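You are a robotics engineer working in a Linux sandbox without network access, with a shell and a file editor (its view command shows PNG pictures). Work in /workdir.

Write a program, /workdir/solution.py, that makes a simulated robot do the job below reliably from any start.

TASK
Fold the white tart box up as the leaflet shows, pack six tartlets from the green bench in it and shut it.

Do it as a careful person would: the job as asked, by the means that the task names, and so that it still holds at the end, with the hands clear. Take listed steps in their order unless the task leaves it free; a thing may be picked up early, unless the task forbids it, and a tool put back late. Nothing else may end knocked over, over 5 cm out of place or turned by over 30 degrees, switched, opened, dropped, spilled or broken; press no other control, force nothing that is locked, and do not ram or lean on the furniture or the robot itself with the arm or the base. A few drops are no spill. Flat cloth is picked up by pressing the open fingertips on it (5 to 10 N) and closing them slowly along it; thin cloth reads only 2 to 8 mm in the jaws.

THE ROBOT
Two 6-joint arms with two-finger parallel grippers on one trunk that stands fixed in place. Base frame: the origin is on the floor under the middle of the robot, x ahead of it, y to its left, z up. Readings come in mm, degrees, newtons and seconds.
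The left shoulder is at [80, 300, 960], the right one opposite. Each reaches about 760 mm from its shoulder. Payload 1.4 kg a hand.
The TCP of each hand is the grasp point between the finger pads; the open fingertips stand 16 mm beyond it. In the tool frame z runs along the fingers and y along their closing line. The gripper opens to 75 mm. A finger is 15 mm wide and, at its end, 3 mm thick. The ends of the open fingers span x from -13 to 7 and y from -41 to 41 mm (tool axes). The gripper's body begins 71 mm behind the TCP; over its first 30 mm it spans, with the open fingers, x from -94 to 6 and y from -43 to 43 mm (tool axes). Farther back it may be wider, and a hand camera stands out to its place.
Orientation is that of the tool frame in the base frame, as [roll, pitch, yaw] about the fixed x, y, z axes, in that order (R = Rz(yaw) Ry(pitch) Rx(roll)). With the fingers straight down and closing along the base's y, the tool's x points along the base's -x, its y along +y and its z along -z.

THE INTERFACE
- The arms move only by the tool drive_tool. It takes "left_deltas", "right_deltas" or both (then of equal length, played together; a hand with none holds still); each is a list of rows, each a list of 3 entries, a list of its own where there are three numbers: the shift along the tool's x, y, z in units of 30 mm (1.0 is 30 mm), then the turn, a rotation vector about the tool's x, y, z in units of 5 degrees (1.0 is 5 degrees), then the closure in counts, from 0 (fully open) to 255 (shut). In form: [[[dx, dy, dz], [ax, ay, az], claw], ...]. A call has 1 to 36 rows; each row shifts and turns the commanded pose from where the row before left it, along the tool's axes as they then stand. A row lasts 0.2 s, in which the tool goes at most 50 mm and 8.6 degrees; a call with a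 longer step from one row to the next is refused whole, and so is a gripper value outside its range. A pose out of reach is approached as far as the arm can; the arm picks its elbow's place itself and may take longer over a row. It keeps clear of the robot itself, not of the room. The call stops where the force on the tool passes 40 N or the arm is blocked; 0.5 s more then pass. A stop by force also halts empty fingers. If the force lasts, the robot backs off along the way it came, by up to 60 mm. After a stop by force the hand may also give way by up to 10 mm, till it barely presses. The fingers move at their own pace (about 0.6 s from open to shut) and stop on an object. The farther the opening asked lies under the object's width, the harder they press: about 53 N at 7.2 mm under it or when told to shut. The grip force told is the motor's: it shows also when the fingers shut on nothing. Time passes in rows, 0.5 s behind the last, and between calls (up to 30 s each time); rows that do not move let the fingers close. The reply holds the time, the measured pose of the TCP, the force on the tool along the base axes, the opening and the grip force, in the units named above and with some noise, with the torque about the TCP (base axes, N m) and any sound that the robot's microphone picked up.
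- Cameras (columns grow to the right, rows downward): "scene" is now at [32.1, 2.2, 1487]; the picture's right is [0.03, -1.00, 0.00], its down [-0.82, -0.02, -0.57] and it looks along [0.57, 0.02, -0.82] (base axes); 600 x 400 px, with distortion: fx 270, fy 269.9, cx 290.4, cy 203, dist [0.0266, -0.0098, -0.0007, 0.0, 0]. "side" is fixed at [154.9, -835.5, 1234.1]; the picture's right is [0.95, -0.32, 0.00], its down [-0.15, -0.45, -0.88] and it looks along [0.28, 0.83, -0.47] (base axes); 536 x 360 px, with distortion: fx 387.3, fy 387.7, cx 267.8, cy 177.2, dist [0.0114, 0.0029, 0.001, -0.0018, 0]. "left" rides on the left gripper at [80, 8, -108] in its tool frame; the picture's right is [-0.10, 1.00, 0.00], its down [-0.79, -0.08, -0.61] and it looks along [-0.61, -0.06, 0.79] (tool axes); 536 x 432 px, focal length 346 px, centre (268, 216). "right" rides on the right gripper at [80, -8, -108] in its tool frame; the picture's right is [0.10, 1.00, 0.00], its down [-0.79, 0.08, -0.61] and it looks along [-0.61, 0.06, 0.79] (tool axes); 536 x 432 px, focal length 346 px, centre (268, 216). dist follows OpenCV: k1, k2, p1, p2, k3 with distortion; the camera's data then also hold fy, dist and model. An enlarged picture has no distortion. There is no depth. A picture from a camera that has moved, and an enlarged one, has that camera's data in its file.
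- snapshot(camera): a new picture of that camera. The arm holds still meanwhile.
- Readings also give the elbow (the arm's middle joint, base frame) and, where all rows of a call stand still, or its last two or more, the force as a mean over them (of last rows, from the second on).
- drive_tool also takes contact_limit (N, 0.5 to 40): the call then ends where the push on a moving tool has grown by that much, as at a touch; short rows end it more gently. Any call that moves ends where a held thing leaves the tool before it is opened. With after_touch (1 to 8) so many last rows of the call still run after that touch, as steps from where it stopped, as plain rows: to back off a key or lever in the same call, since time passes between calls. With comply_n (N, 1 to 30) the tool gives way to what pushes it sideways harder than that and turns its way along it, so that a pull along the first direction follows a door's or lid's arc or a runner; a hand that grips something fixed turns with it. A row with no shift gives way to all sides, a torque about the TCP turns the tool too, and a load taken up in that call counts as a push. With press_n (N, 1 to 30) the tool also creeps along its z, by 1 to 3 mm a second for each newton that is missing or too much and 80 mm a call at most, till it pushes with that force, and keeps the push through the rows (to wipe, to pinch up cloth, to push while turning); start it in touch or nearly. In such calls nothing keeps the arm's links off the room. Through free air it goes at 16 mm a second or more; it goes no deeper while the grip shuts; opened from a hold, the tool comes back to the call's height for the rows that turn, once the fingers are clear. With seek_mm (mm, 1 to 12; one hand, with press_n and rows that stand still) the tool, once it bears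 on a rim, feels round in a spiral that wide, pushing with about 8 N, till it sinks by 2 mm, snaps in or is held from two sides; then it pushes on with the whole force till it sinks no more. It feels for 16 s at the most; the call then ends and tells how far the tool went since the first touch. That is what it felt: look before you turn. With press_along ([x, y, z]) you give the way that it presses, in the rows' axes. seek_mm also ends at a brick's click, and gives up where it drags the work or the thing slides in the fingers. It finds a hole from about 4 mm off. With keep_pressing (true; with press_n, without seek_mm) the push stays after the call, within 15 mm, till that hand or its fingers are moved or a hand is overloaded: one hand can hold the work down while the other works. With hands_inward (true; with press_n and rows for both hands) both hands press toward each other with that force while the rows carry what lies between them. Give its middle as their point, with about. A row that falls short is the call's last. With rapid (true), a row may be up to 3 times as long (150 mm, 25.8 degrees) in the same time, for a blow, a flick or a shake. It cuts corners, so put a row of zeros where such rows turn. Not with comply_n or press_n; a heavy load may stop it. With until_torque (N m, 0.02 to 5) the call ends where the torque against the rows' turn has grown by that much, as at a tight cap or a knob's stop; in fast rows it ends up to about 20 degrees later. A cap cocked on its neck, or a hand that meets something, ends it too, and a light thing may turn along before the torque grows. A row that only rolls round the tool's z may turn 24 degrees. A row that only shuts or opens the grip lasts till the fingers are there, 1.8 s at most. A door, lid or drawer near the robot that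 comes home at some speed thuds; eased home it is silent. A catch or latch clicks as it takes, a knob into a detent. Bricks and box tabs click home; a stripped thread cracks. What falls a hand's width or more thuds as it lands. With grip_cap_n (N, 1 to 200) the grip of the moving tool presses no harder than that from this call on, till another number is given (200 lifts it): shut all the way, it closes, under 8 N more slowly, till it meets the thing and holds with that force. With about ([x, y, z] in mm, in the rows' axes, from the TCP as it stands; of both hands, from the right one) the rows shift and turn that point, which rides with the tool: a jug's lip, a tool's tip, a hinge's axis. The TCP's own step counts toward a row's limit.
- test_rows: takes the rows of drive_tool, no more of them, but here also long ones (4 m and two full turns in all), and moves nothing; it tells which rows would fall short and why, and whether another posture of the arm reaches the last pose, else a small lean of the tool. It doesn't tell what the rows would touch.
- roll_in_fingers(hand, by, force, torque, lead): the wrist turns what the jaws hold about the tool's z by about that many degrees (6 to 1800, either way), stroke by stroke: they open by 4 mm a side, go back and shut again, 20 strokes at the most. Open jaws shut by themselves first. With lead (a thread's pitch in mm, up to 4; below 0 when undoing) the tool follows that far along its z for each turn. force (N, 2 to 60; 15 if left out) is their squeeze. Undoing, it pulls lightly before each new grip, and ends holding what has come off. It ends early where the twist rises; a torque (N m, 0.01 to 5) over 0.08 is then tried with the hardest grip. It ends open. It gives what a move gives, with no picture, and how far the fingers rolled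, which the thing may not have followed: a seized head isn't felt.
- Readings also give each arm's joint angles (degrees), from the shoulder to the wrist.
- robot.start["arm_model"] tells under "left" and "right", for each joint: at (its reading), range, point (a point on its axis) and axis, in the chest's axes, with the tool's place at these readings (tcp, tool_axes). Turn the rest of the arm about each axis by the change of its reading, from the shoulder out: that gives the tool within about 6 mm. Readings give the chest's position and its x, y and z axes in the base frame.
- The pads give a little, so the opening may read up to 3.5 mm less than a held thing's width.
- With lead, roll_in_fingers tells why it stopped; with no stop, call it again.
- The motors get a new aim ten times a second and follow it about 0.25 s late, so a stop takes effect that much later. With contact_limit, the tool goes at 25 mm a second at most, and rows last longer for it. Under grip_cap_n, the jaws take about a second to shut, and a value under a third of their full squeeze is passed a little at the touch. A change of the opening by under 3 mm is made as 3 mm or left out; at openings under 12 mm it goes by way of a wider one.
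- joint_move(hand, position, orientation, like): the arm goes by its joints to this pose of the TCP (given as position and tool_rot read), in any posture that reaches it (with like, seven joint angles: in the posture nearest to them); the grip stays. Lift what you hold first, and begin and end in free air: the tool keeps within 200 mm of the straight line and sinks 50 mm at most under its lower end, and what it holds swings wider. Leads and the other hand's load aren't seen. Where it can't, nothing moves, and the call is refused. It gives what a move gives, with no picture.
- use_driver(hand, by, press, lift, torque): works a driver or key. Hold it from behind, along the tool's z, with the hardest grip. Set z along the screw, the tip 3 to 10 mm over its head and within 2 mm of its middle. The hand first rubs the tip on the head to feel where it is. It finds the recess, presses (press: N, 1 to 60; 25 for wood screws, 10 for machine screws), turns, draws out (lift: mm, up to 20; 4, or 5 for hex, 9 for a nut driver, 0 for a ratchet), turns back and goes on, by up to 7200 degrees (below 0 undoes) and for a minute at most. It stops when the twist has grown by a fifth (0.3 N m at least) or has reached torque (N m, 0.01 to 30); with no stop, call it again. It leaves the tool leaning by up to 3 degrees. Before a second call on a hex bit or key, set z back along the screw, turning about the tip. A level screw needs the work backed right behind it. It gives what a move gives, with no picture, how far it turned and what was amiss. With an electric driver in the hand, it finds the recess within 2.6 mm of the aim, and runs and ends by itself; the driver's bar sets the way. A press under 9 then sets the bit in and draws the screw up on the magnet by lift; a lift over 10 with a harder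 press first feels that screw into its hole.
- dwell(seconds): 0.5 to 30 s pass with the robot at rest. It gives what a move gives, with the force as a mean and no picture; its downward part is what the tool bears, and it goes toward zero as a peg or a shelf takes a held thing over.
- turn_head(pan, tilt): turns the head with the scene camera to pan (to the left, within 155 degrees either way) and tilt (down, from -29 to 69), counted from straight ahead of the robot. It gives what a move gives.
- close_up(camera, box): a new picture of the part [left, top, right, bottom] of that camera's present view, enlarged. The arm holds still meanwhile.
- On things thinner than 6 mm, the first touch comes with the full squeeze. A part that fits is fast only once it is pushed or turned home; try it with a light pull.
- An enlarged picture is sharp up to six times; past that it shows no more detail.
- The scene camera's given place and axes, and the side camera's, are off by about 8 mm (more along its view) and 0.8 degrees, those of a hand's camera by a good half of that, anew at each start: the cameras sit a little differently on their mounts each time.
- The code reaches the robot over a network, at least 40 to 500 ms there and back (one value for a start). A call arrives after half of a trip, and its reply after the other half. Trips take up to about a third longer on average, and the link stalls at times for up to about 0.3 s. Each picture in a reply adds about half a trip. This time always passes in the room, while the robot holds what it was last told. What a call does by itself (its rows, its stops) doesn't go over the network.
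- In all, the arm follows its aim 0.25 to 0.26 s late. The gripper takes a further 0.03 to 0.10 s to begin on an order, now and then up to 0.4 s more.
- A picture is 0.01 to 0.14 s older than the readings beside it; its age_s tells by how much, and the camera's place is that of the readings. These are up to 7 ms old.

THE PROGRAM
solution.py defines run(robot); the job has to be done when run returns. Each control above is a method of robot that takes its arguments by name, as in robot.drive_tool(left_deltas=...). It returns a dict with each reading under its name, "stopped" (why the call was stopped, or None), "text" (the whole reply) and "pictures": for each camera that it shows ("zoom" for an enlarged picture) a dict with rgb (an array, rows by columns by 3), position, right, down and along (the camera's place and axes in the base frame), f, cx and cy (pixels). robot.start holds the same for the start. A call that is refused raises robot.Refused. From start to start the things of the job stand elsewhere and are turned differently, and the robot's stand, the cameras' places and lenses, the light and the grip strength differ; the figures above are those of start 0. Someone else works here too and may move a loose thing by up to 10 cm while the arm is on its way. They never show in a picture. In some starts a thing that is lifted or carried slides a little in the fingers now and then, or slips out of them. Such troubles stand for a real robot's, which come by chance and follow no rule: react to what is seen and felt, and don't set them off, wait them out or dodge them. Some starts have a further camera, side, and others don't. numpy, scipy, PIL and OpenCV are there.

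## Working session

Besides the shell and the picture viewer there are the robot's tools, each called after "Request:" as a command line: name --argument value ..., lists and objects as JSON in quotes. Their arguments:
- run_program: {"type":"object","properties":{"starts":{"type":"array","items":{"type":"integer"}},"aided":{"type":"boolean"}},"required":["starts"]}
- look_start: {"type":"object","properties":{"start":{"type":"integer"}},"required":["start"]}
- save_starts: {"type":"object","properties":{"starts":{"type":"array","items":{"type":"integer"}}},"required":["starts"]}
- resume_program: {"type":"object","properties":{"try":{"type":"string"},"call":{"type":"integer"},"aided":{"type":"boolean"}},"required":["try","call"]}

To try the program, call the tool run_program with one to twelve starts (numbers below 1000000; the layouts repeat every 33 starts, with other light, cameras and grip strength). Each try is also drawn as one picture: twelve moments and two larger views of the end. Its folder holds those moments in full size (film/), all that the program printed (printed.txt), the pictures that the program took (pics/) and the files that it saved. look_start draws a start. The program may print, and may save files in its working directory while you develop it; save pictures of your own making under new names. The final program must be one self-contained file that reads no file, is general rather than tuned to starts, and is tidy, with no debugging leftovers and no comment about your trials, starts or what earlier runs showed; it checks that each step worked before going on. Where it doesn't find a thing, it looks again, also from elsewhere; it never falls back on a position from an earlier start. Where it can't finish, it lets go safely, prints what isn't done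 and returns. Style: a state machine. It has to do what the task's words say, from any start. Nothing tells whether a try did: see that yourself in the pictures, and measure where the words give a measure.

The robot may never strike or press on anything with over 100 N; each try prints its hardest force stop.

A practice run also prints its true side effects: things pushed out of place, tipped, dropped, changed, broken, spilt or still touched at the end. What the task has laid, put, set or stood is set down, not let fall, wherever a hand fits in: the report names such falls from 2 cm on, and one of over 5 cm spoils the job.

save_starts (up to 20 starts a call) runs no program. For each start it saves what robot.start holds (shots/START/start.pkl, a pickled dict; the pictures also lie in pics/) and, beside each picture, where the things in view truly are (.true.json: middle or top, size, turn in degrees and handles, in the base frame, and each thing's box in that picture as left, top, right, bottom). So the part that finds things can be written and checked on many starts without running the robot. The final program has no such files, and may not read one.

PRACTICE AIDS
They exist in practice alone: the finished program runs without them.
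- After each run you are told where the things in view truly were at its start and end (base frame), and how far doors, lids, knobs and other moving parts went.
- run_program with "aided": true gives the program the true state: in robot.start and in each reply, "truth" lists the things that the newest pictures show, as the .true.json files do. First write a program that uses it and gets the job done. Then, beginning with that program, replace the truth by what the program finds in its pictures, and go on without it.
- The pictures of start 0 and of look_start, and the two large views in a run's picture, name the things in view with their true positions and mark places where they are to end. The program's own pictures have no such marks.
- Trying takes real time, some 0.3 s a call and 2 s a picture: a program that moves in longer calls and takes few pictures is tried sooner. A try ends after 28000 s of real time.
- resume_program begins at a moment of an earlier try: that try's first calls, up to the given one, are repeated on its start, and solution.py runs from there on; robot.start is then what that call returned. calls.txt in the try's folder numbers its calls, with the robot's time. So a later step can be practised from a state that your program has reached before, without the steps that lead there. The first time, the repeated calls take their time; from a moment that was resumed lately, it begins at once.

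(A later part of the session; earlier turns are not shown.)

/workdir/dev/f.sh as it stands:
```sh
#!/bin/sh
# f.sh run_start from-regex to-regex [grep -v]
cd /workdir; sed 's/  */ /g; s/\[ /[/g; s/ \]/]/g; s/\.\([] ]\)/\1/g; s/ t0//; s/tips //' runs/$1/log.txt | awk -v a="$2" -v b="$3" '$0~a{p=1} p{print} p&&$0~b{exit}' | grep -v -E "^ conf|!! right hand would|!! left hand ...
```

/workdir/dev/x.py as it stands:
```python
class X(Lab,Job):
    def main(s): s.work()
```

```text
truly, parts that move: white tart box right back ear turns from 90 (shut) to 0 (open) degrees: 0 at the start, -0.5 to 155.3 on the way, 89.5 at the end; white tart box right side turns from 90 (shut) to 0 (open) degrees: 0 at the start, 0 to 133 on the way, 90.7 at the end; white tart box right lid wing turns from 90 (shut) to 0 (open) degrees: 0 at the start, 0 to 154.8 on the way, 92 at the end; white tart box right front ear turns from 90 (shut) to 0 (open) degrees: -0 at the start, -0.6 to 149.4 on the way, 89.6 at the end; white tart box back wall turns from 90 (shut) to 0 (open) degrees: -0 at the start, -1 to 90.6 on the way, 87.4 at the end; white tart box lid turns from 90 (shut) to 0 (open) degrees: -0 at the start, -1.6 to 92.3 on the way, 92.3 at the end; white tart box front wall turns from 90 (shut) to 0 (open) degrees: -0 at the start, -3.6 to 90.6 on the way, 89.5 at the end; white tart box wall top turns from 90 (shut) to 0 (open) degrees: -0 at the start, -0.4 to 85.4 on the way, 80.2 at the end
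The box is folded, packed and shut.

start 26: the program ran to its end; ended at 1782 s after 1046 calls; force stops 0; side effects: none; picture: runs/111_start26/film.png
truly, at the start (base frame, mm): white tart box middle [460.0, -141.0, 751.0], turned -171.0 degrees; tartlet middle [468.0, 122.0, 760.0], turned -25.0 degrees; white tart box inside top [460.0, -142.0, 753.0], turned -171.0 degrees; tartlet middle [378.0, 117.0, 760.0], turned -94.0 degrees; tartlet middle [672.0, 151.0, 760.0], turned 135.0 degrees; tartlet middle [351.0, 194.0, 760.0], turned -44.0 degrees; tartlet middle [579.0, 88.0, 760.0], turned 72.0 degrees; tartlet middle [478.0, 209.0, 760.0], turned -4.0 degrees; white tart box right front ear middle [317.0, -56.0, 751.0], turned to -0.0 degrees (shut 90.0, open 0.0); white tart box right side middle [333.0, -160.0, 751.0], turned to 0.0 degrees (shut 90.0, open 0.0); white tart box front wall middle [444.0, -38.0, 751.0], turned to -0.0 degrees (shut 90.0, open 0.0); white tart box wall top middle [440.0, -10.0, 751.0], turned to -0.0 degrees (shut 90.0, open 0.0); white tart box right back ear middle [348.0, -262.0, 751.0], turned to 0.0 degrees (shut 90.0, open 0.0); white tart box inner wall middle [436.0, 17.0, 751.0], turned to -0.0 degrees (shut 90.0, open 0.0); white tart box back wall middle [475.0, -243.0, 751.0], turned to -0.0 degrees (shut 90.0, open 0.0); white tart box right lid wing middle [374.0, -361.0, 751.0], turned to 0.0 degrees (shut 90.0, open 0.0)
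truly, at the end (base frame, mm): white tart box middle [397.0, -145.0, 751.0], turned 176.0 degrees; tartlet middle [456.0, -124.0, 763.0], turned 125.0 degrees; white tart box inside top [397.0, -146.0, 753.0], turned 176.0 degrees; tartlet middle [345.0, -115.0, 763.0], turned -121.0 degrees; tartlet middle [342.0, -171.0, 763.0], turned -103.0 degrees; tartlet middle [454.0, -179.0, 763.0], turned -83.0 degrees; tartlet middle [406.0, -118.0, 763.0], turned 24.0 degrees; tartlet middle [398.0, -178.0, 763.0], turned 43.0 degrees; forked post middle [370.0, -730.0, 793.0], turned -90.0 degrees; white tart box right back ear middle [316.0, -215.0, 775.0], turned to 89.5 degrees (shut 90.0, open 0.0); white tart box back wall middle [391.0, -225.0, 776.0], turned to 87.4 degrees (shut 90.0, open 0.0); blue cooling block middle [325.0, 795.0, 785.0], turned 0.0 degrees; apple ring middle [473.0, -706.0, 760.0], turned -90.0 degrees; forked post middle [370.0, -800.0, 793.0], turned -90.0 degrees; white tart box left back ear middle [468.0, -226.0, 776.0], turned to 89.4 degrees (shut 90.0, open 0.0); white tart box right lid wing middle [298.0, -142.0, 782.0], turned to 91.5 degrees (shut 90.0, open 0.0)
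truly, parts that move: white tart box right front ear turns from 90 (shut) to 0 (open) degrees: -0 at the start, -0.2 to 149.5 on the way, 89.6 at the end; white tart box right side turns from 90 (shut) to 0 (open) degrees: 0 at the start, 0 to 133.9 on the way, 91.4 at the end; white tart box front wall turns from 90 (shut) to 0 (open) degrees: -0 at the start, -0.5 to 90.9 on the way, 89.6 at the end; white tart box wall top turns from 90 (shut) to 0 (open) degrees: -0 at the start, -0.6 to 84.2 on the way, 78 at the end; white tart box right back ear turns from 90 (shut) to 0 (open) degrees: 0 at the start, -0.1 to 154.4 on the way, 89.5 at the end; white tart box inner wall turns from 90 (shut) to 0 (open) degrees: -0 at the start, -0 to 126 on the way, 101 at the end; white tart box back wall turns from 90 (shut) to 0 (open) degrees: -0 at the start, -1 to 90.6 on the way, 87.4 at the end; white tart box right lid wing turns from 90 (shut) to 0 (open) degrees: 0 at the start, -1.1 to 154.3 on the way, 91.5 at the end
Setback in packing the six tartlets: there is no tartlet between the jaws
The box is folded, packed and shut.

start 27: the program ran to its end; ended at 1950 s after 1178 calls; force stops 0; side effects: none; picture: runs/111_start27/film.png
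truly, at the start (base frame, mm): white tart box middle [389.0, -289.0, 751.0], turned 174.0 degrees; tartlet middle [262.0, -80.0, 760.0], turned -16.0 degrees; white tart box inside top [389.0, -290.0, 753.0], turned 174.0 degrees; tartlet middle [492.0, 100.0, 760.0], turned 107.0 degrees; tartlet middle [500.0, -24.0, 760.0], turned 52.0 degrees; tartlet middle [289.0, 5.0, 760.0], turned -19.0 degrees; tartlet middle [379.0, 62.0, 760.0], turned 17.0 degrees; tartlet middle [385.0, -50.0, 760.0], turned -109.0 degrees; white tart box right side middle [261.0, -276.0, 751.0], turned to 0.0 degrees (shut 90.0, open 0.0); white tart box right front ear middle [272.0, -171.0, 751.0], turned to -0.0 degrees (shut 90.0, open 0.0); white tart box front wall middle [399.0, -185.0, 751.0], turned to -0.0 degrees (shut 90.0, open 0.0); white tart box wall top middle [402.0, -158.0, 751.0], turned to -0.0 degrees (shut 90.0, open 0.0); white tart box right back ear middle [251.0, -378.0, 751.0], turned to 0.0 degrees (shut 90.0, open 0.0); white tart box inner wall middle [405.0, -130.0, 751.0], turned to -0.0 degrees (shut 90.0, open 0.0); white tart box back wall middle [379.0, -392.0, 751.0], turned to -0.0 degrees (shut 90.0, open 0.0); white tart box left side middle [517.0, -301.0, 751.0], turned to 0.0 degrees (shut 90.0, open 0.0)
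truly, at the end (base frame, mm): white tart box middle [386.0, -127.0, 751.0], turned 175.0 degrees; tartlet middle [333.0, -99.0, 763.0], turned -69.0 degrees; white tart box inside top [386.0, -129.0, 753.0], turned 175.0 degrees; tartlet middle [390.0, -104.0, 763.0], turned 89.0 degrees; tartlet middle [446.0, -112.0, 763.0], turned -168.0 degrees; tartlet middle [385.0, -162.0, 763.0], turned -112.0 degrees; tartlet middle [441.0, -172.0, 763.0], turned 46.0 degrees; tartlet middle [328.0, -158.0, 763.0], turned 24.0 degrees; blue cooling block middle [225.0, 695.0, 785.0], turned 0.0 degrees; white tart box right back ear middle [303.0, -197.0, 776.0], turned to 89.5 degrees (shut 90.0, open 0.0); white tart box back wall middle [379.0, -207.0, 776.0], turned to 88.2 degrees (shut 90.0, open 0.0); white tart box left back ear middle [455.0, -210.0, 775.0], turned to 89.5 degrees (shut 90.0, open 0.0); apple ring middle [373.0, -805.0, 760.0], turned -90.0 degrees; white tart box right lid wing middle [287.0, -123.0, 780.0], turned to 91.1 degrees (shut 90.0, open 0.0); white tart box lid middle [386.0, -134.0, 799.0], turned to 93.2 degrees (shut 90.0, open 0.0); white tart box right side middle [282.0, -119.0, 776.0], turned to 89.4 degrees (shut 90.0, open 0.0)
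truly, parts that move: white tart box right side turns from 90 (shut) to 0 (open) degrees: 0 at the start, 0 to 141.4 on the way, 89.4 at the end; white tart box right front ear turns from 90 (shut) to 0 (open) degrees: -0 at the start, -11.1 to 149.8 on the way, 89.6 at the end; white tart box front wall turns from 90 (shut) to 0 (open) degrees: -0 at the start, -1.7 to 90.6 on the way, 89.5 at the end; white tart box wall top turns from 90 (shut) to 0 (open) degrees: -0 at the start, -0.3 to 84.3 on the way, 78.9 at the end; white tart box right back ear turns from 90 (shut) to 0 (open) degrees: 0 at the start, -11.4 to 153.8 on the way, 89.5 at the end; white tart box inner wall turns from 90 (shut) to 0 (open) degrees: -0 at the start, -0 to 126.7 on the way, 100.1 at the end; white tart box back wall turns from 90 (shut) to 0 (open) degrees: -0 at the start, -1.1 to 90.6 on the way, 88.2 at the end; white tart box left side turns from 90 (shut) to 0 (open) degrees: 0 at the start, 0 to 149.6 on the way, 91.4 at the end
The box is folded, packed and shut.

start 28: the program ran to its end; ended at 1762 s after 1114 calls; force stops 0; side effects: none; picture: runs/111_start28/film.png
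truly, at the start (base frame, mm): white tart box middle [412.0, -269.0, 751.0], turned 172.0 degrees; tartlet middle [315.0, 79.0, 760.0], turned -27.0 degrees; white tart box inside top [412.0, -271.0, 753.0], turned 172.0 degrees; tartlet middle [440.0, -27.0, 760.0], turned -3.0 degrees; tartlet middle [558.0, 69.0, 760.0], turned 105.0 degrees; tartlet middle [332.0, -31.0, 760.0], turned -98.0 degrees; tartlet middle [418.0, 71.0, 760.0], turned 24.0 degrees; tartlet middle [520.0, -39.0, 760.0], turned 65.0 degrees; white tart box right side middle [285.0, -251.0, 751.0], turned to 0.0 degrees (shut 90.0, open 0.0); white tart box right front ear middle [300.0, -147.0, 751.0], turned to -0.0 degrees (shut 90.0, open 0.0); white tart box front wall middle [427.0, -166.0, 751.0], turned to -0.0 degrees (shut 90.0, open 0.0); white tart box wall top middle [431.0, -139.0, 751.0], turned to -0.0 degrees (shut 90.0, open 0.0); white tart box inner wall middle [435.0, -112.0, 751.0], turned to -0.0 degrees (shut 90.0, open 0.0); white tart box right back ear middle [270.0, -353.0, 751.0], turned to 0.0 degrees (shut 90.0, open 0.0); white tart box back wall middle [397.0, -372.0, 751.0], turned to -0.0 degrees (shut 90.0, open 0.0); white tart box left side middle [539.0, -287.0, 751.0], turned to 0.0 degrees (shut 90.0, open 0.0)
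truly, at the end (base frame, mm): white tart box middle [398.0, -135.0, 751.0], turned 174.0 degrees; tartlet middle [345.0, -102.0, 763.0], turned 17.0 degrees; white tart box inside top [398.0, -137.0, 753.0], turned 174.0 degrees; tartlet middle [395.0, -167.0, 763.0], turned -177.0 degrees; tartlet middle [339.0, -161.0, 763.0], turned 26.0 degrees; tartlet middle [451.0, -174.0, 763.0], turned 5.0 degrees; tartlet middle [457.0, -120.0, 763.0], turned 54.0 degrees; tartlet middle [403.0, -109.0, 763.0], turned 131.0 degrees; blue cooling block middle [275.0, 645.0, 785.0], turned 0.0 degrees; white tart box right back ear middle [314.0, -202.0, 776.0], turned to 89.4 degrees (shut 90.0, open 0.0); white tart box back wall middle [389.0, -215.0, 776.0], turned to 87.5 degrees (shut 90.0, open 0.0); green top plate middle [275.0, 795.0, 760.0], turned 0.0 degrees; white carrier base middle [70.0, 750.0, 805.0], turned 0.0 degrees; white tart box left back ear middle [466.0, -219.0, 776.0], turned to 89.5 degrees (shut 90.0, open 0.0); white tart box right lid wing middle [299.0, -129.0, 780.0], turned to 91.0 degrees (shut 90.0, open 0.0); white tart box right side middle [295.0, -124.0, 776.0], turned to 89.5 degrees (shut 90.0, open 0.0)
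truly, parts that move: white tart box right side turns from 90 (shut) to 0 (open) degrees: 0 at the start, 0 to 137.4 on the way, 89.5 at the end; white tart box right front ear turns from 90 (shut) to 0 (open) degrees: -0 at the start, -4.2 to 148.6 on the way, 89.6 at the end; white tart box front wall turns from 90 (shut) to 0 (open) degrees: -0 at the start, -0.4 to 90.7 on the way, 89.5 at the end; white tart box wall top turns from 90 (shut) to 0 (open) degrees: -0 at the start, -0.3 to 85.7 on the way, 80.8 at the end; white tart box inner wall turns from 90 (shut) to 0 (open) degrees: -0 at the start, -0 to 126.2 on the way, 98.2 at the end; white tart box right back ear turns from 90 (shut) to 0 (open) degrees: 0 at the start, -4.4 to 153.8 on the way, 89.4 at the end; white tart box back wall turns from 90 (shut) to 0 (open) degrees: -0 at the start, -0.8 to 90.6 on the way, 87.5 at the end; white tart box left side turns from 90 (shut) to 0 (open) degrees: 0 at the start, 0 to 146 on the way, 90.5 at the end
Setback in packing the six tartlets: the jaws feel no tartlet
Setback in packing the six tartlets: there is no tartlet between the jaws
The box is folded, packed and shut.

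start 29: the program ran to its end; ended at 502 s after 367 calls; force stops 10, the hardest at 48 N; side effects: tart box is still touched; picture: runs/111_start29/film.png
truly, at the start (base frame, mm): white tart box middle [377.0, -289.0, 751.0], turned 173.0 degrees; tartlet middle [561.0, 114.0, 760.0], turned 119.0 degrees; white tart box inside top [377.0, -291.0, 753.0], turned 173.0 degrees; tartlet middle [500.0, 4.0, 760.0], turned 82.0 degrees; tartlet middle [296.0, 135.0, 760.0], turned -37.0 degrees; tartlet middle [384.0, 129.0, 760.0], turned 27.0 degrees; tartlet middle [490.0, -76.0, 760.0], turned -25.0 degrees; tartlet middle [299.0, -3.0, 760.0], turned -55.0 degrees; white tart box front wall middle [390.0, -186.0, 751.0], turned to -0.0 degrees (shut 90.0, open 0.0); white tart box wall top middle [394.0, -158.0, 751.0], turned to -0.0 degrees (shut 90.0, open 0.0); white tart box right front ear middle [263.0, -169.0, 751.0], turned to -0.0 degrees (shut 90.0, open 0.0); white tart box inner wall middle [397.0, -131.0, 751.0], turned to -0.0 degrees (shut 90.0, open 0.0); white tart box right side middle [250.0, -273.0, 751.0], turned to 0.0 degrees (shut 90.0, open 0.0); white tart box left front ear middle [518.0, -201.0, 751.0], turned to -0.0 degrees (shut 90.0, open 0.0); white tart box left side middle [505.0, -305.0, 751.0], turned to 0.0 degrees (shut 90.0, open 0.0); white tart box back wall middle [364.0, -392.0, 751.0], turned to -0.0 degrees (shut 90.0, open 0.0)
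truly, at the end (base frame, mm): white tart box middle [379.0, -289.0, 752.0], turned 173.0 degrees; tartlet middle [441.0, 192.0, 760.0], turned 101.0 degrees; white tart box inside top [379.0, -291.0, 753.0], turned 173.0 degrees; tartlet middle [460.0, 102.0, 760.0], turned -31.0 degrees; tartlet middle [462.0, 280.0, 760.0], turned 13.0 degrees; tartlet middle [384.0, 129.0, 760.0], turned 27.0 degrees; tartlet middle [296.0, 135.0, 760.0], turned -37.0 degrees; tartlet middle [561.0, 114.0, 760.0], turned 119.0 degrees; white tart box right side middle [251.0, -272.0, 752.0], turned to 0.0 degrees (shut 90.0, open 0.0); white tart box right front ear middle [265.0, -168.0, 752.0], turned to 0.0 degrees (shut 90.0, open 0.0); white tart box right back ear middle [238.0, -375.0, 752.0], turned to 0.0 degrees (shut 90.0, open 0.0); white tart box front wall middle [392.0, -186.0, 752.0], turned to 0.0 degrees (shut 90.0, open 0.0); white tart box wall top middle [396.0, -159.0, 752.0], turned to 0.0 degrees (shut 90.0, open 0.0); white tart box inner wall middle [400.0, -131.0, 752.0], turned to 0.0 degrees (shut 90.0, open 0.0); white tart box back wall middle [365.0, -392.0, 751.0], turned to -0.0 degrees (shut 90.0, open 0.0); white tart box right lid wing middle [235.0, -477.0, 752.0], turned to 0.0 degrees (shut 90.0, open 0.0)
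truly, parts that move: white tart box front wall turns from 90 (shut) to 0 (open) degrees: -0 at the start, -0 to -0 on the way, 0 at the end; white tart box wall top turns from 90 (shut) to 0 (open) degrees: -0 at the start, -0 to -0 on the way, 0 at the end; white tart box right front ear turns from 90 (shut) to 0 (open) degrees: -0 at the start, -0 to -0 on the way, 0 at the end; white tart box inner wall turns from 90 (shut) to 0 (open) degrees: -0 at the start, -0 to -0 on the way, 0 at the end; white tart box right side turns from 90 (shut) to 0 (open) degrees: 0 at the start, 0 to 0 on the way, 0 at the end; white tart box left front ear turns from 90 (shut) to 0 (open) degrees: -0 at the start, -0 to -0 on the way, -0 at the end; white tart box left side turns from 90 (shut) to 0 (open) degrees: 0 at the start, 0 to 0 on the way, 0 at the end; white tart box back wall turns from 90 (shut) to 0 (open) degrees: -0 at the start, -0 to -0 on the way, -0 at the end
Setback in folding the near side: stopped in row 5 (right hand): the force on the tool passed its limit at 47 N (the readings are from after the stop); the commanded pose is now the measured one
Setback in folding the near side: stopped in row 5 (right hand): the force on the tool passed its limit at 46 N (the readings are from after the stop); the commanded pose is now the measured one
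Setback in folding the near side: stopped in row 6 (right hand): the force on the tool passed its limit at 46 N (the readings are from after the stop); the commanded pose is now the measured one
Setback in folding the near side: stopped in row 5 (right hand): the force on the tool passed its limit at 46 N (the readings are from after the stop); the commanded pose is now the measured one
Setback in folding the near side: stopped in row 5 (right hand): the force on the tool passed its limit at 48 N (the readings are from after the stop); the commanded pose is now the measured one
Setback in folding the near side: stopped in row 5 (right hand): the force on the tool passed its limit at 46 N (the readings are from after the stop); the commanded pose is now the measured one
Setback in folding the near side: stopped in row 6 (right hand): the force on the tool passed its limit at 46 N (the readings are from after the stop); the commanded pose is now the measured one
Setback in folding the near side: stopped in row 5 (right hand): the force on the tool passed its limit at 48 N (the readings are from after the stop); the commanded pose is now the measured one
Setback in folding the near side: stopped in row 6 (right hand): the force on the tool passed its limit at 47 N (the readings are from after the stop); the commanded pose is now the measured one
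Setback in folding the near side: stopped in row 4 (right hand): the force on the tool passed its limit at 46 N (the readings are from after the stop); the commanded pose is now the measured one

start 30: the program ran to its end; ended at 1943 s after 1205 calls; force stops 0; side effects: none; picture: runs/111_start30/film.png
truly, at the start (base frame, mm): white tart box middle [376.0, -245.0, 751.0], turned 177.0 degrees; tartlet middle [514.0, 121.0, 760.0], turned 86.0 degrees; white tart box inside top [376.0, -247.0, 753.0], turned 177.0 degrees; tartlet middle [385.0, 75.0, 760.0], turned 31.0 degrees; tartlet middle [513.0, 22.0, 760.0], turned 62.0 degrees; tartlet middle [392.0, 0.0, 760.0], turned 0.0 degrees; tartlet middle [293.0, -2.0, 760.0], turned -114.0 degrees; tartlet middle [274.0, 101.0, 760.0], turned -40.0 degrees; white tart box right side middle [248.0, -239.0, 751.0], turned to 0.0 degrees (shut 90.0, open 0.0); white tart box front wall middle [381.0, -142.0, 751.0], turned to -0.0 degrees (shut 90.0, open 0.0); white tart box right front ear middle [253.0, -134.0, 751.0], turned to -0.0 degrees (shut 90.0, open 0.0); white tart box wall top middle [382.0, -114.0, 751.0], turned to -0.0 degrees (shut 90.0, open 0.0); white tart box back wall middle [371.0, -349.0, 751.0], turned to -0.0 degrees (shut 90.0, open 0.0); white tart box right back ear middle [243.0, -342.0, 751.0], turned to 0.0 degrees (shut 90.0, open 0.0); white tart box inner wall middle [384.0, -86.0, 751.0], turned to -0.0 degrees (shut 90.0, open 0.0); white tart box left side middle [505.0, -251.0, 751.0], turned to 0.0 degrees (shut 90.0, open 0.0)
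truly, at the end (base frame, mm): white tart box middle [411.0, -129.0, 751.0], turned 177.0 degrees; tartlet middle [353.0, -154.0, 763.0], turned -3.0 degrees; white tart box inside top [411.0, -131.0, 753.0], turned 177.0 degrees; tartlet middle [411.0, -161.0, 763.0], turned -154.0 degrees; tartlet middle [469.0, -108.0, 763.0], turned -72.0 degrees; tartlet middle [468.0, -165.0, 763.0], turned 27.0 degrees; tartlet middle [357.0, -102.0, 763.0], turned -115.0 degrees; tartlet middle [421.0, -102.0, 763.0], turned 117.0 degrees; blue cooling block middle [225.0, 695.0, 785.0], turned 0.0 degrees; white tart box right back ear middle [330.0, -201.0, 776.0], turned to 89.5 degrees (shut 90.0, open 0.0); white tart box back wall middle [406.0, -209.0, 776.0], turned to 87.6 degrees (shut 90.0, open 0.0); white tart box left back ear middle [482.0, -210.0, 776.0], turned to 89.5 degrees (shut 90.0, open 0.0); apple ring middle [373.0, -805.0, 760.0], turned -90.0 degrees; white tart box right lid wing middle [311.0, -128.0, 779.0], turned to 90.3 degrees (shut 90.0, open 0.0); white tart box right side middle [307.0, -123.0, 776.0], turned to 89.6 degrees (shut 90.0, open 0.0); white tart box lid middle [411.0, -136.0, 798.0], turned to 94.3 degrees (shut 90.0, open 0.0)
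truly, parts that move: white tart box right side turns from 90 (shut) to 0 (open) degrees: 0 at the start, 0 to 145.8 on the way, 89.6 at the end; white tart box front wall turns from 90 (shut) to 0 (open) degrees: -0 at the start, -5.5 to 90.7 on the way, 89.6 at the end; white tart box right front ear turns from 90 (shut) to 0 (open) degrees: -0 at the start, -22.5 to 149 on the way, 89.6 at the end; white tart box wall top turns from 90 (shut) to 0 (open) degrees: -0 at the start, -0.9 to 81.5 on the way, 76.3 at the end; white tart box back wall turns from 90 (shut) to 0 (open) degrees: -0 at the start, -1.2 to 90.6 on the way, 87.6 at the end; white tart box right back ear turns from 90 (shut) to 0 (open) degrees: 0 at the start, -22.9 to 155.1 on the way, 89.5 at the end; white tart box inner wall turns from 90 (shut) to 0 (open) degrees: -0 at the start, -0 to 128.1 on the way, 102.6 at the end; white tart box left side turns from 90 (shut) to 0 (open) degrees: 0 at the start, 0 to 147.1 on the way, 90.8 at the end
Setback in packing the six tartlets: there is no tartlet between the jaws
The box is folded, packed and shut.

start 31: the program ran to its end; ended at 1916 s after 1042 calls; force stops 0; side effects: none; picture: runs/111_start31/film.png
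truly, at the start (base frame, mm): white tart box middle [486.0, -247.0, 751.0], turned 177.0 degrees; tartlet middle [396.0, 60.0, 760.0], turned -44.0 degrees; white tart box inside top [486.0, -248.0, 753.0], turned 177.0 degrees; tartlet middle [490.0, -25.0, 760.0], turned -10.0 degrees; tartlet middle [369.0, -24.0, 760.0], turned -85.0 degrees; tartlet middle [619.0, 79.0, 760.0], turned 92.0 degrees; tartlet middle [478.0, 71.0, 760.0], turned 24.0 degrees; tartlet middle [636.0, -31.0, 760.0], turned 103.0 degrees; white tart box right side middle [357.0, -239.0, 751.0], turned to 0.0 degrees (shut 90.0, open 0.0); white tart box right front ear middle [364.0, -135.0, 751.0], turned to -0.0 degrees (shut 90.0, open 0.0); white tart box front wall middle [492.0, -143.0, 751.0], turned to -0.0 degrees (shut 90.0, open 0.0); white tart box right back ear middle [352.0, -342.0, 751.0], turned to 0.0 degrees (shut 90.0, open 0.0); white tart box wall top middle [493.0, -115.0, 751.0], turned to -0.0 degrees (shut 90.0, open 0.0); white tart box inner wall middle [495.0, -88.0, 751.0], turned to -0.0 degrees (shut 90.0, open 0.0); white tart box back wall middle [480.0, -350.0, 751.0], turned to -0.0 degrees (shut 90.0, open 0.0); white tart box right lid wing middle [356.0, -445.0, 751.0], turned to 0.0 degrees (shut 90.0, open 0.0)
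truly, at the end (base frame, mm): white tart box middle [415.0, -138.0, 751.0], turned 172.0 degrees; tartlet middle [363.0, -103.0, 763.0], turned -140.0 degrees; white tart box inside top [414.0, -140.0, 753.0], turned 172.0 degrees; tartlet middle [358.0, -160.0, 763.0], turned -80.0 degrees; tartlet middle [466.0, -176.0, 763.0], turned -16.0 degrees; tartlet middle [476.0, -123.0, 763.0], turned 54.0 degrees; tartlet middle [411.0, -170.0, 763.0], turned 57.0 degrees; tartlet middle [418.0, -114.0, 763.0], turned 14.0 degrees; blue cooling block middle [325.0, 645.0, 785.0], turned 0.0 degrees; white tart box right back ear middle [328.0, -202.0, 776.0], turned to 89.6 degrees (shut 90.0, open 0.0); white tart box back wall middle [403.0, -217.0, 776.0], turned to 87.6 degrees (shut 90.0, open 0.0); green top plate middle [325.0, 795.0, 760.0], turned 0.0 degrees; white tart box left back ear middle [479.0, -224.0, 775.0], turned to 89.5 degrees (shut 90.0, open 0.0); white tart box right lid wing middle [316.0, -128.0, 779.0], turned to 91.5 degrees (shut 90.0, open 0.0); white tart box lid middle [414.0, -145.0, 798.0], turned to 94.7 degrees (shut 90.0, open 0.0); white tart box right side middle [312.0, -123.0, 776.0], turned to 89.6 degrees (shut 90.0, open 0.0)
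truly, parts that move: white tart box right side turns from 90 (shut) to 0 (open) degrees: 0 at the start, 0 to 141 on the way, 89.6 at the end; white tart box right front ear turns from 90 (shut) to 0 (open) degrees: -0 at the start, -10.2 to 149.8 on the way, 89.6 at the end; white tart box front wall turns from 90 (shut) to 0 (open) degrees: -0 at the start, -0.5 to 90.7 on the way, 89.6 at the end; white tart box right back ear turns from 90 (shut) to 0 (open) degrees: 0 at the start, -10.5 to 154 on the way, 89.6 at the end; white tart box wall top turns from 90 (shut) to 0 (open) degrees: -0 at the start, -0.4 to 80.6 on the way, 75.1 at the end; white tart box inner wall turns from 90 (shut) to 0 (open) degrees: -0 at the start, -0 to 127 on the way, 103.8 at the end; white tart box back wall turns from 90 (shut) to 0 (open) degrees: -0 at the start, -0.3 to 90.6 on the way, 87.6 at the end; white tart box right lid wing turns from 90 (shut) to 0 (open) degrees: 0 at the start, 0 to 155 on the way, 91.5 at the end
The box is folded, packed and shut.
```

```bash
cd /workdir
W=190 dev/f.sh 111_start29 "making room" "zzzz" | head -40; echo ------; W=190 dev/f.sh 111_start20 "making room" "folding the near side" | head -14
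```

```text
@215 making room for the box t=327/410
prise near side -0.1 (-40, 15, -1) 55
 !! stopped in row 5 (right hand): the force on the tool passed its limit at 47 N (the readings are from after the stop); the commanded pose is now the me
SETBACK stopped in row 5 (right hand): the force on the tool passed its limit at 47 N (the readings are from after the ['with_room:1985', 'raise_side:1437', 'prise:1391'] box[377 -289] y173 
 look231 0.45 [387 -289] 173 e [-0 -0 0] ns=-0(0)
prise near side -0.1 (-40, 15, -1) 55
 !! stopped in row 5 (right hand): the force on the tool passed its limit at 46 N (the readings are from after the stop); the commanded pose is now the me
SETBACK stopped in row 5 (right hand): the force on the tool passed its limit at 46 N (the readings are from after the ['with_room:1985', 'raise_side:1437', 'prise:1391'] box[377 -289] y173 
 look247 0.45 [387 -288] 173 e [-0 -0 0] ns=-0(0)
prise near side -0.1 (-40, 15, -1) 55
 !! stopped in row 6 (right hand): the force on the tool passed its limit at 46 N (the readings are from after the stop); the commanded pose is now the me
SETBACK stopped in row 6 (right hand): the force on the tool passed its limit at 46 N (the readings are from after the ['with_room:1985', 'raise_side:1437', 'prise:1391'] box[377 -289] y173 
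 look263 0.45 [387 -289] 173 e [-0 -0 0] ns=-0(0)
prise near side -0.1 (-40, 15, -1) 55
 !! stopped in row 5 (right hand): the force on the tool passed its limit at 46 N (the readings are from after the stop); the commanded pose is now the me
SETBACK stopped in row 5 (right hand): the force on the tool passed its limit at 46 N (the readings are from after the ['with_room:1985', 'raise_side:1437', 'prise:1391'] box[377 -289] y173 
 look279 0.45 [387 -288] 173 e [-0 -0 0] ns=-0(0)
prise near side -0.2 (-40, 15, -1) 55
 !! stopped in row 5 (right hand): the force on the tool passed its limit at 48 N (the readings are from after the stop); the commanded pose is now the me
SETBACK stopped in row 5 (right hand): the force on the tool passed its limit at 48 N (the readings are from after the ['with_room:1985', 'raise_side:1437', 'prise:1391'] box[377 -289] y173 
 look295 0.45 [387 -289] 173 e [-0 -0 0] ns=-0(0)
prise near side -0.3 (-40, 15, -1) 55
 !! stopped in row 5 (right hand): the force on the tool passed its limit at 46 N (the readings are from after the stop); the commanded pose is now the me
SETBACK stopped in row 5 (right hand): the force on the tool passed its limit at 46 N (the readings are from after the ['with_room:1985', 'raise_side:1437', 'prise:1391'] box[377 -289] y173 
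 look311 0.45 [387 -289] 173 e [-0 -0 0] ns=-0(0)
prise near side -0.3 (-40, 15, -1) 55
 !! stopped in row 6 (right hand): the force on the tool passed its limit at 46 N (the readings are from after the stop); the commanded pose is now the me
SETBACK stopped in row 6 (right hand): the force on the tool passed its limit at 46 N (the readings are from after the ['with_room:1985', 'raise_side:1437', 'prise:1391'] box[377 -289] y173 
 look327 0.45 [388 -289] 173 e [0 -0 -0] ns=-0(0)
prise near side -0.2 (-40, 15, -1) 55
 !! stopped in row 5 (right hand): the force on the tool passed its limit at 48 N (the readings are from after the stop); the commanded pose is now the me
SETBACK stopped in row 5 (right hand): the force on the tool passed its limit at 48 N (the readings are from after the ['with_room:1985', 'raise_side:1437', 'prise:1391'] box[378 -289] y173 
 look341 0.45 [388 -289] 173 e [-0 -0 -0] ns=-0(0)
prise near side -0.1 (-40, 15, -1) 55
 !! stopped in row 6 (right hand): the force on the tool passed its limit at 47 N (the readings are from after the stop); the commanded pose is now the me
SETBACK stopped in row 6 (right hand): the force on the tool passed its limit at 47 N (the readings are from after the ['with_room:1985', 'raise_side:1437', 'prise:1391'] box[378 -289] y173 
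 look357 0.45 [389 -289] 173 e [-0 -0 -0] ns=-0(0)
prise near side -0.3 (-40, 15, -1) 55
 !! stopped in row 4 (right hand): the force on the tool passed its limit at 46 N (the readings are from after the stop); the commanded pose is now the me
SETBACK stopped in row 4 (right hand): the force on the tool passed its limit at 46 N (the readings are from after the ['with_room:1985', 'raise_side:1437', 'prise:1391'] box[379 -289] y173 
------
@240 making room for the box t=436/471
prise near side 0.3 (0, -15, 1) 45
 > stalled r [162 -2 -7] [100 -3 -4] err [2 -4 -4] F [2 -2 26] w 61.8 g 10 box[457 -297] y181 ns=0
 > held r [161 -2 -7] [101 -3 -4] err [3 -4 -3] F [3 -4 25] w 59.8 g 14 box[456 -297] y181 ns=0
 > tilted r [105 -2 7] [97 -3 -0] err [-16 -4 -17] F [7 1 13] w 10.3 g 0 box[455 -297] y181 ns=0
 look263 0.44 [443 -292] 181 e [-0 0 1] ns=0(0)
prise near side 0.2 (0, 0, -1) 45
 > stalled r [104 3 -5] [159 4 -8] err [4 2 -4] F [1 0 23] w 54.8 g 13 box[452 -297] y181 ns=0
 > held r [104 3 -5] [158 4 -8] err [4 3 -4] F [2 -1 22] w 53.5 g 12 box[451 -298] y181 ns=0
 > tilted r [101 1 -1] err [-15 2 -19] F [8 1 11] w 0.0 g 34 box[449 -299] y181 ns=0
 look286 0.44 [437 -294] 181 e [-0 1 0] ns=-0(0)
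prise near side -0.0 (0, 0, -1) 45
 > held r [104 4 -5] [155 4 -8] err [0 3 -5] F [1 0 22] w 50.9 g 15 box[448 -299] y181 ns=0
 > tilted r [104 3 -1] [136 3 30] err [-2 3 -3] F [10 0 15] w 44.5 g 15 box[449 -299] y181 ns=47
```

```bash
cd /workdir && W=170 dev/f.sh 111_start20 "@.*folding the flap" "zzzz" "probe| look" | tail -62
```

```text
 > picked tart-tcp [4.7 1 -9.9] in box [-18 -296 10] tilt 0.0 err [-0.2 -0.4 0.1] w 46.2 g 1.2
 red 53.4
 load [-0.1 -1.2 20.1] [-2.8 -3.6 -0]
 > set tart-tcp [1.7 -1.1 -10.3] in box [57 -24 13] tilt 1.0 err [0.8 0 -0.4] w 46.2 g 0.7
 > left tart-tcp [-3 -5.7 -69.8] in box [57 -24 13] tilt 0.0 err [5.5 4.6 -2.8] w 55.2 g 0.2
transfer left 24 [453.8 242.2] -8.3 [348.9 -167] -98.3
 sight [1.3 6.4 0.9]
 !! stopped in row 1 (left hand): the held thing left the tool; the commanded pose is now the measured one
 !! stopped in row 1 (left hand): the held thing left the tool; the commanded pose is now the measured one
 > picked tart-tcp [6.3 0.1 -12.3] in box [-37 -386 10] tilt 0.0 err [0.9 -0.4 1] w 45.4 g 1.1
 red 42.2
 load [5.4 -1 21.1] [-2.4 -3.2 -0]
 > set tart-tcp [0.1 0.4 -8.5] in box [57 29 13] tilt 0.0 err [-0.7 -2.2 -3.7] w 45.4 g 1.5
 > left tart-tcp [-5.2 -5.9 -71.7] in box [57 29 13] tilt 0.0 err [4.5 4.1 -2.5] w 55.4 g 0.0
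transfer right 38 [600.3 -26] -3.1 [326 12] 99.6
 sight [5.3 0.8 2.4]
 !! stopped in row 1 (right hand): the held thing left the tool; the commanded pose is now the measured one
 !! stopped in row 1 (right hand): the held thing left the tool; the commanded pose is now the measured one
 > picked tart-tcp [5.5 -1.7 -12.1] in box [-194 -116 10] tilt 0.0 err [-0.8 -1.5 -0.2] w 45.9 g 1.0
 red 83.4
 load [6.8 2 19.8] [-4.5 2.1 0]
 > set tart-tcp [10.5 0.7 -9.6] in box [85 -149 11] tilt 0.0 err [0.4 -1.3 -0.1] w 45.9 g 0.8
 > left tart-tcp [11.1 2.3 -74.3] in box [85 -149 10] tilt 0.0 err [-0.2 -2.9 1.5] w 54.9 g 0.0
transfer right 0 [325 14] 49.8 [405.8 -169] -19.3
 sight [2.3 -0.9 1.6]
 !! stopped in row 1 (right hand): the held thing left the tool; the commanded pose is now the measured one
 > picked tart-tcp [4.8 2.4 -10.9] in box [86 -150 10] tilt 0.0 err [-1.8 0.8 0.3] w 46.0 g 1.1
 red 75.5
 load [-2.2 0.8 19.3] [1.3 1.3 -0]
 > set tart-tcp [3.7 -0.2 -9.8] in box [-2 35 15] tilt 1.0 err [0.9 -0.3 1.8] w 46.0 g 0.4
 > left tart-tcp [-1.2 -3.6 -72] in box [-2 35 13] tilt 0.0 err [5.8 3.1 -0.1] w 55.0 g 0.1
transfer left 50 [683.8 11] -24.9 [326 12] -47.3
 sight [8 1.2 2.2]
SETBACK there is no clear way for the tartlet ['transfer:1938', 'carrying_path:1878', 'lift:1876'] box[417 -141] y178 
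transfer left 50 [683.8 10.8] -24.9 [326 12] -47.3
 sight [8 1.8 3.2]
SETBACK there is no clear way for the tartlet ['transfer:1938', 'carrying_path:1878', 'lift:1876'] box[417 -141] y178 
transfer left 50 [683.8 11] -24.9 [326 12] -47.3
 sight [8 1.6 3]
SETBACK there is no clear way for the tartlet ['transfer:1938', 'carrying_path:1878', 'lift:1876'] box[417 -141] y178 
transfer left 50 [683.8 11.1] -24.9 [326 12] -47.3
 sight [8 1.3 2.8]
SETBACK there is no clear way for the tartlet ['transfer:1938', 'carrying_path:1878', 'lift:1876'] box[417 -141] y178 
transfer left 50 [683.8 11] -24.9 [326 12] -47.3
 sight [7.6 1.7 3.3]
SETBACK there is no clear way for the tartlet ['transfer:1938', 'carrying_path:1878', 'lift:1876'] box[417 -141] y178 
transfer left 50 [683.8 11] -24.9 [326 12] -47.3
 sight [10.7 0.2 1.7]
SETBACK there is no clear way for the tartlet ['transfer:1938', 'carrying_path:1878', 'lift:1876'] box[417 -141] y178 
transfer left 50 [683.7 10.9] -24.9 [326 12] -47.3
 sight [7.7 1.6 2.7]
SETBACK there is no clear way for the tartlet ['transfer:1938', 'carrying_path:1878', 'lift:1876'] box[417 -141] y178 
transfer left 50 [683.8 11.1] -24.9 [326 12] -47.3
 sight [7.6 1.7 3.1]
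SETBACK a pose is out of reach ['pack_next:2011', 'transfer:1939', 'lower:1906'] box[417 -141] y178 
transfer left 50 [683.8 11] -24.9 [326 12] -47.3
 sight [5.6 2.6 0.3]
 !! stopped in row 1 (left hand): the held thing left the tool; the commanded pose is now the measured one
 > picked tart-tcp [8.1 -0.2 -11] in box [-278 -160 10] tilt 0.0 err [-0.6 -0.6 2] w 46.0 g 0.8
 red 1.4
SETBACK there is no tartlet between the jaws ['pack_next:2011', 'transfer:1946', 'sight_load:1898'] box[417 -141] y178 
FAILED SystemExit('patience') ['trouble:2349']
```

```bash
cd /workdir; ls; wc -l src/*; cat dev/final.py; cat dev/mk.sh
```

```text
__pycache__
dev
m.png
m2.png
pics
runs
shots
solution.py
src
src_090
src_095
src_096
src_099
src_109
src_hold
src_old
start0
   168 src/a_geom.py
   106 src/b_box.py
   212 src/c_eyes.py
   332 src/d_rig.py
   356 src/e_sight.py
   155 src/f_hands.py
   431 src/g_fold.py
   253 src/h_pack.py
   167 src/i_shut.py
   114 src/j_job.py
     2 src/z_run.py
  2296 total
"builds the final solution.py: src without the development hooks"
import glob,re
src=''.join(open(f).read().rstrip('\n')+'\n\n\n' for f in sorted(glob.glob('/workdir/src/[a-z]_*.py')))
lines=[l for l in src.split('\n') if not re.match(r'\s*(log\(|self\.(show|mark|report|trouble|note)\(|self\.result = )',l)]
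out=re.sub(r'\n{4,}','\n\n\n','\n'.join(lines)).rstrip('\n')+'\n'
compile(out,'solution.py','exec');open('/workdir/solution.py','w').write(out);print(len(out.split('\n')),'lines')
#!/bin/sh
# usage: mk.sh [run_start call]  -> builds solution.py from src + lab + x.py
cd /workdir; python3 - "$@" <<'PY'
import sys,pickle,glob
src=''.join(open(f).read() for f in sorted(glob.glob('src/[a-y]_*.py')))+open('dev/lab.py').read()
if len(sys.argv)>2:
    d=glob.glob(f'runs/{sys.argv[1]}*')[0];m=pickle.load(open(d+'/marks.pkl','rb'))[int(sys.argv[2])];src+=f'\nRESUME={m!r}\n';print(d[5:],m[0])
src+=open('dev/x.py').read();open('solution.py','w').write(src);compile(src,'solution.py','exec')
PY
```

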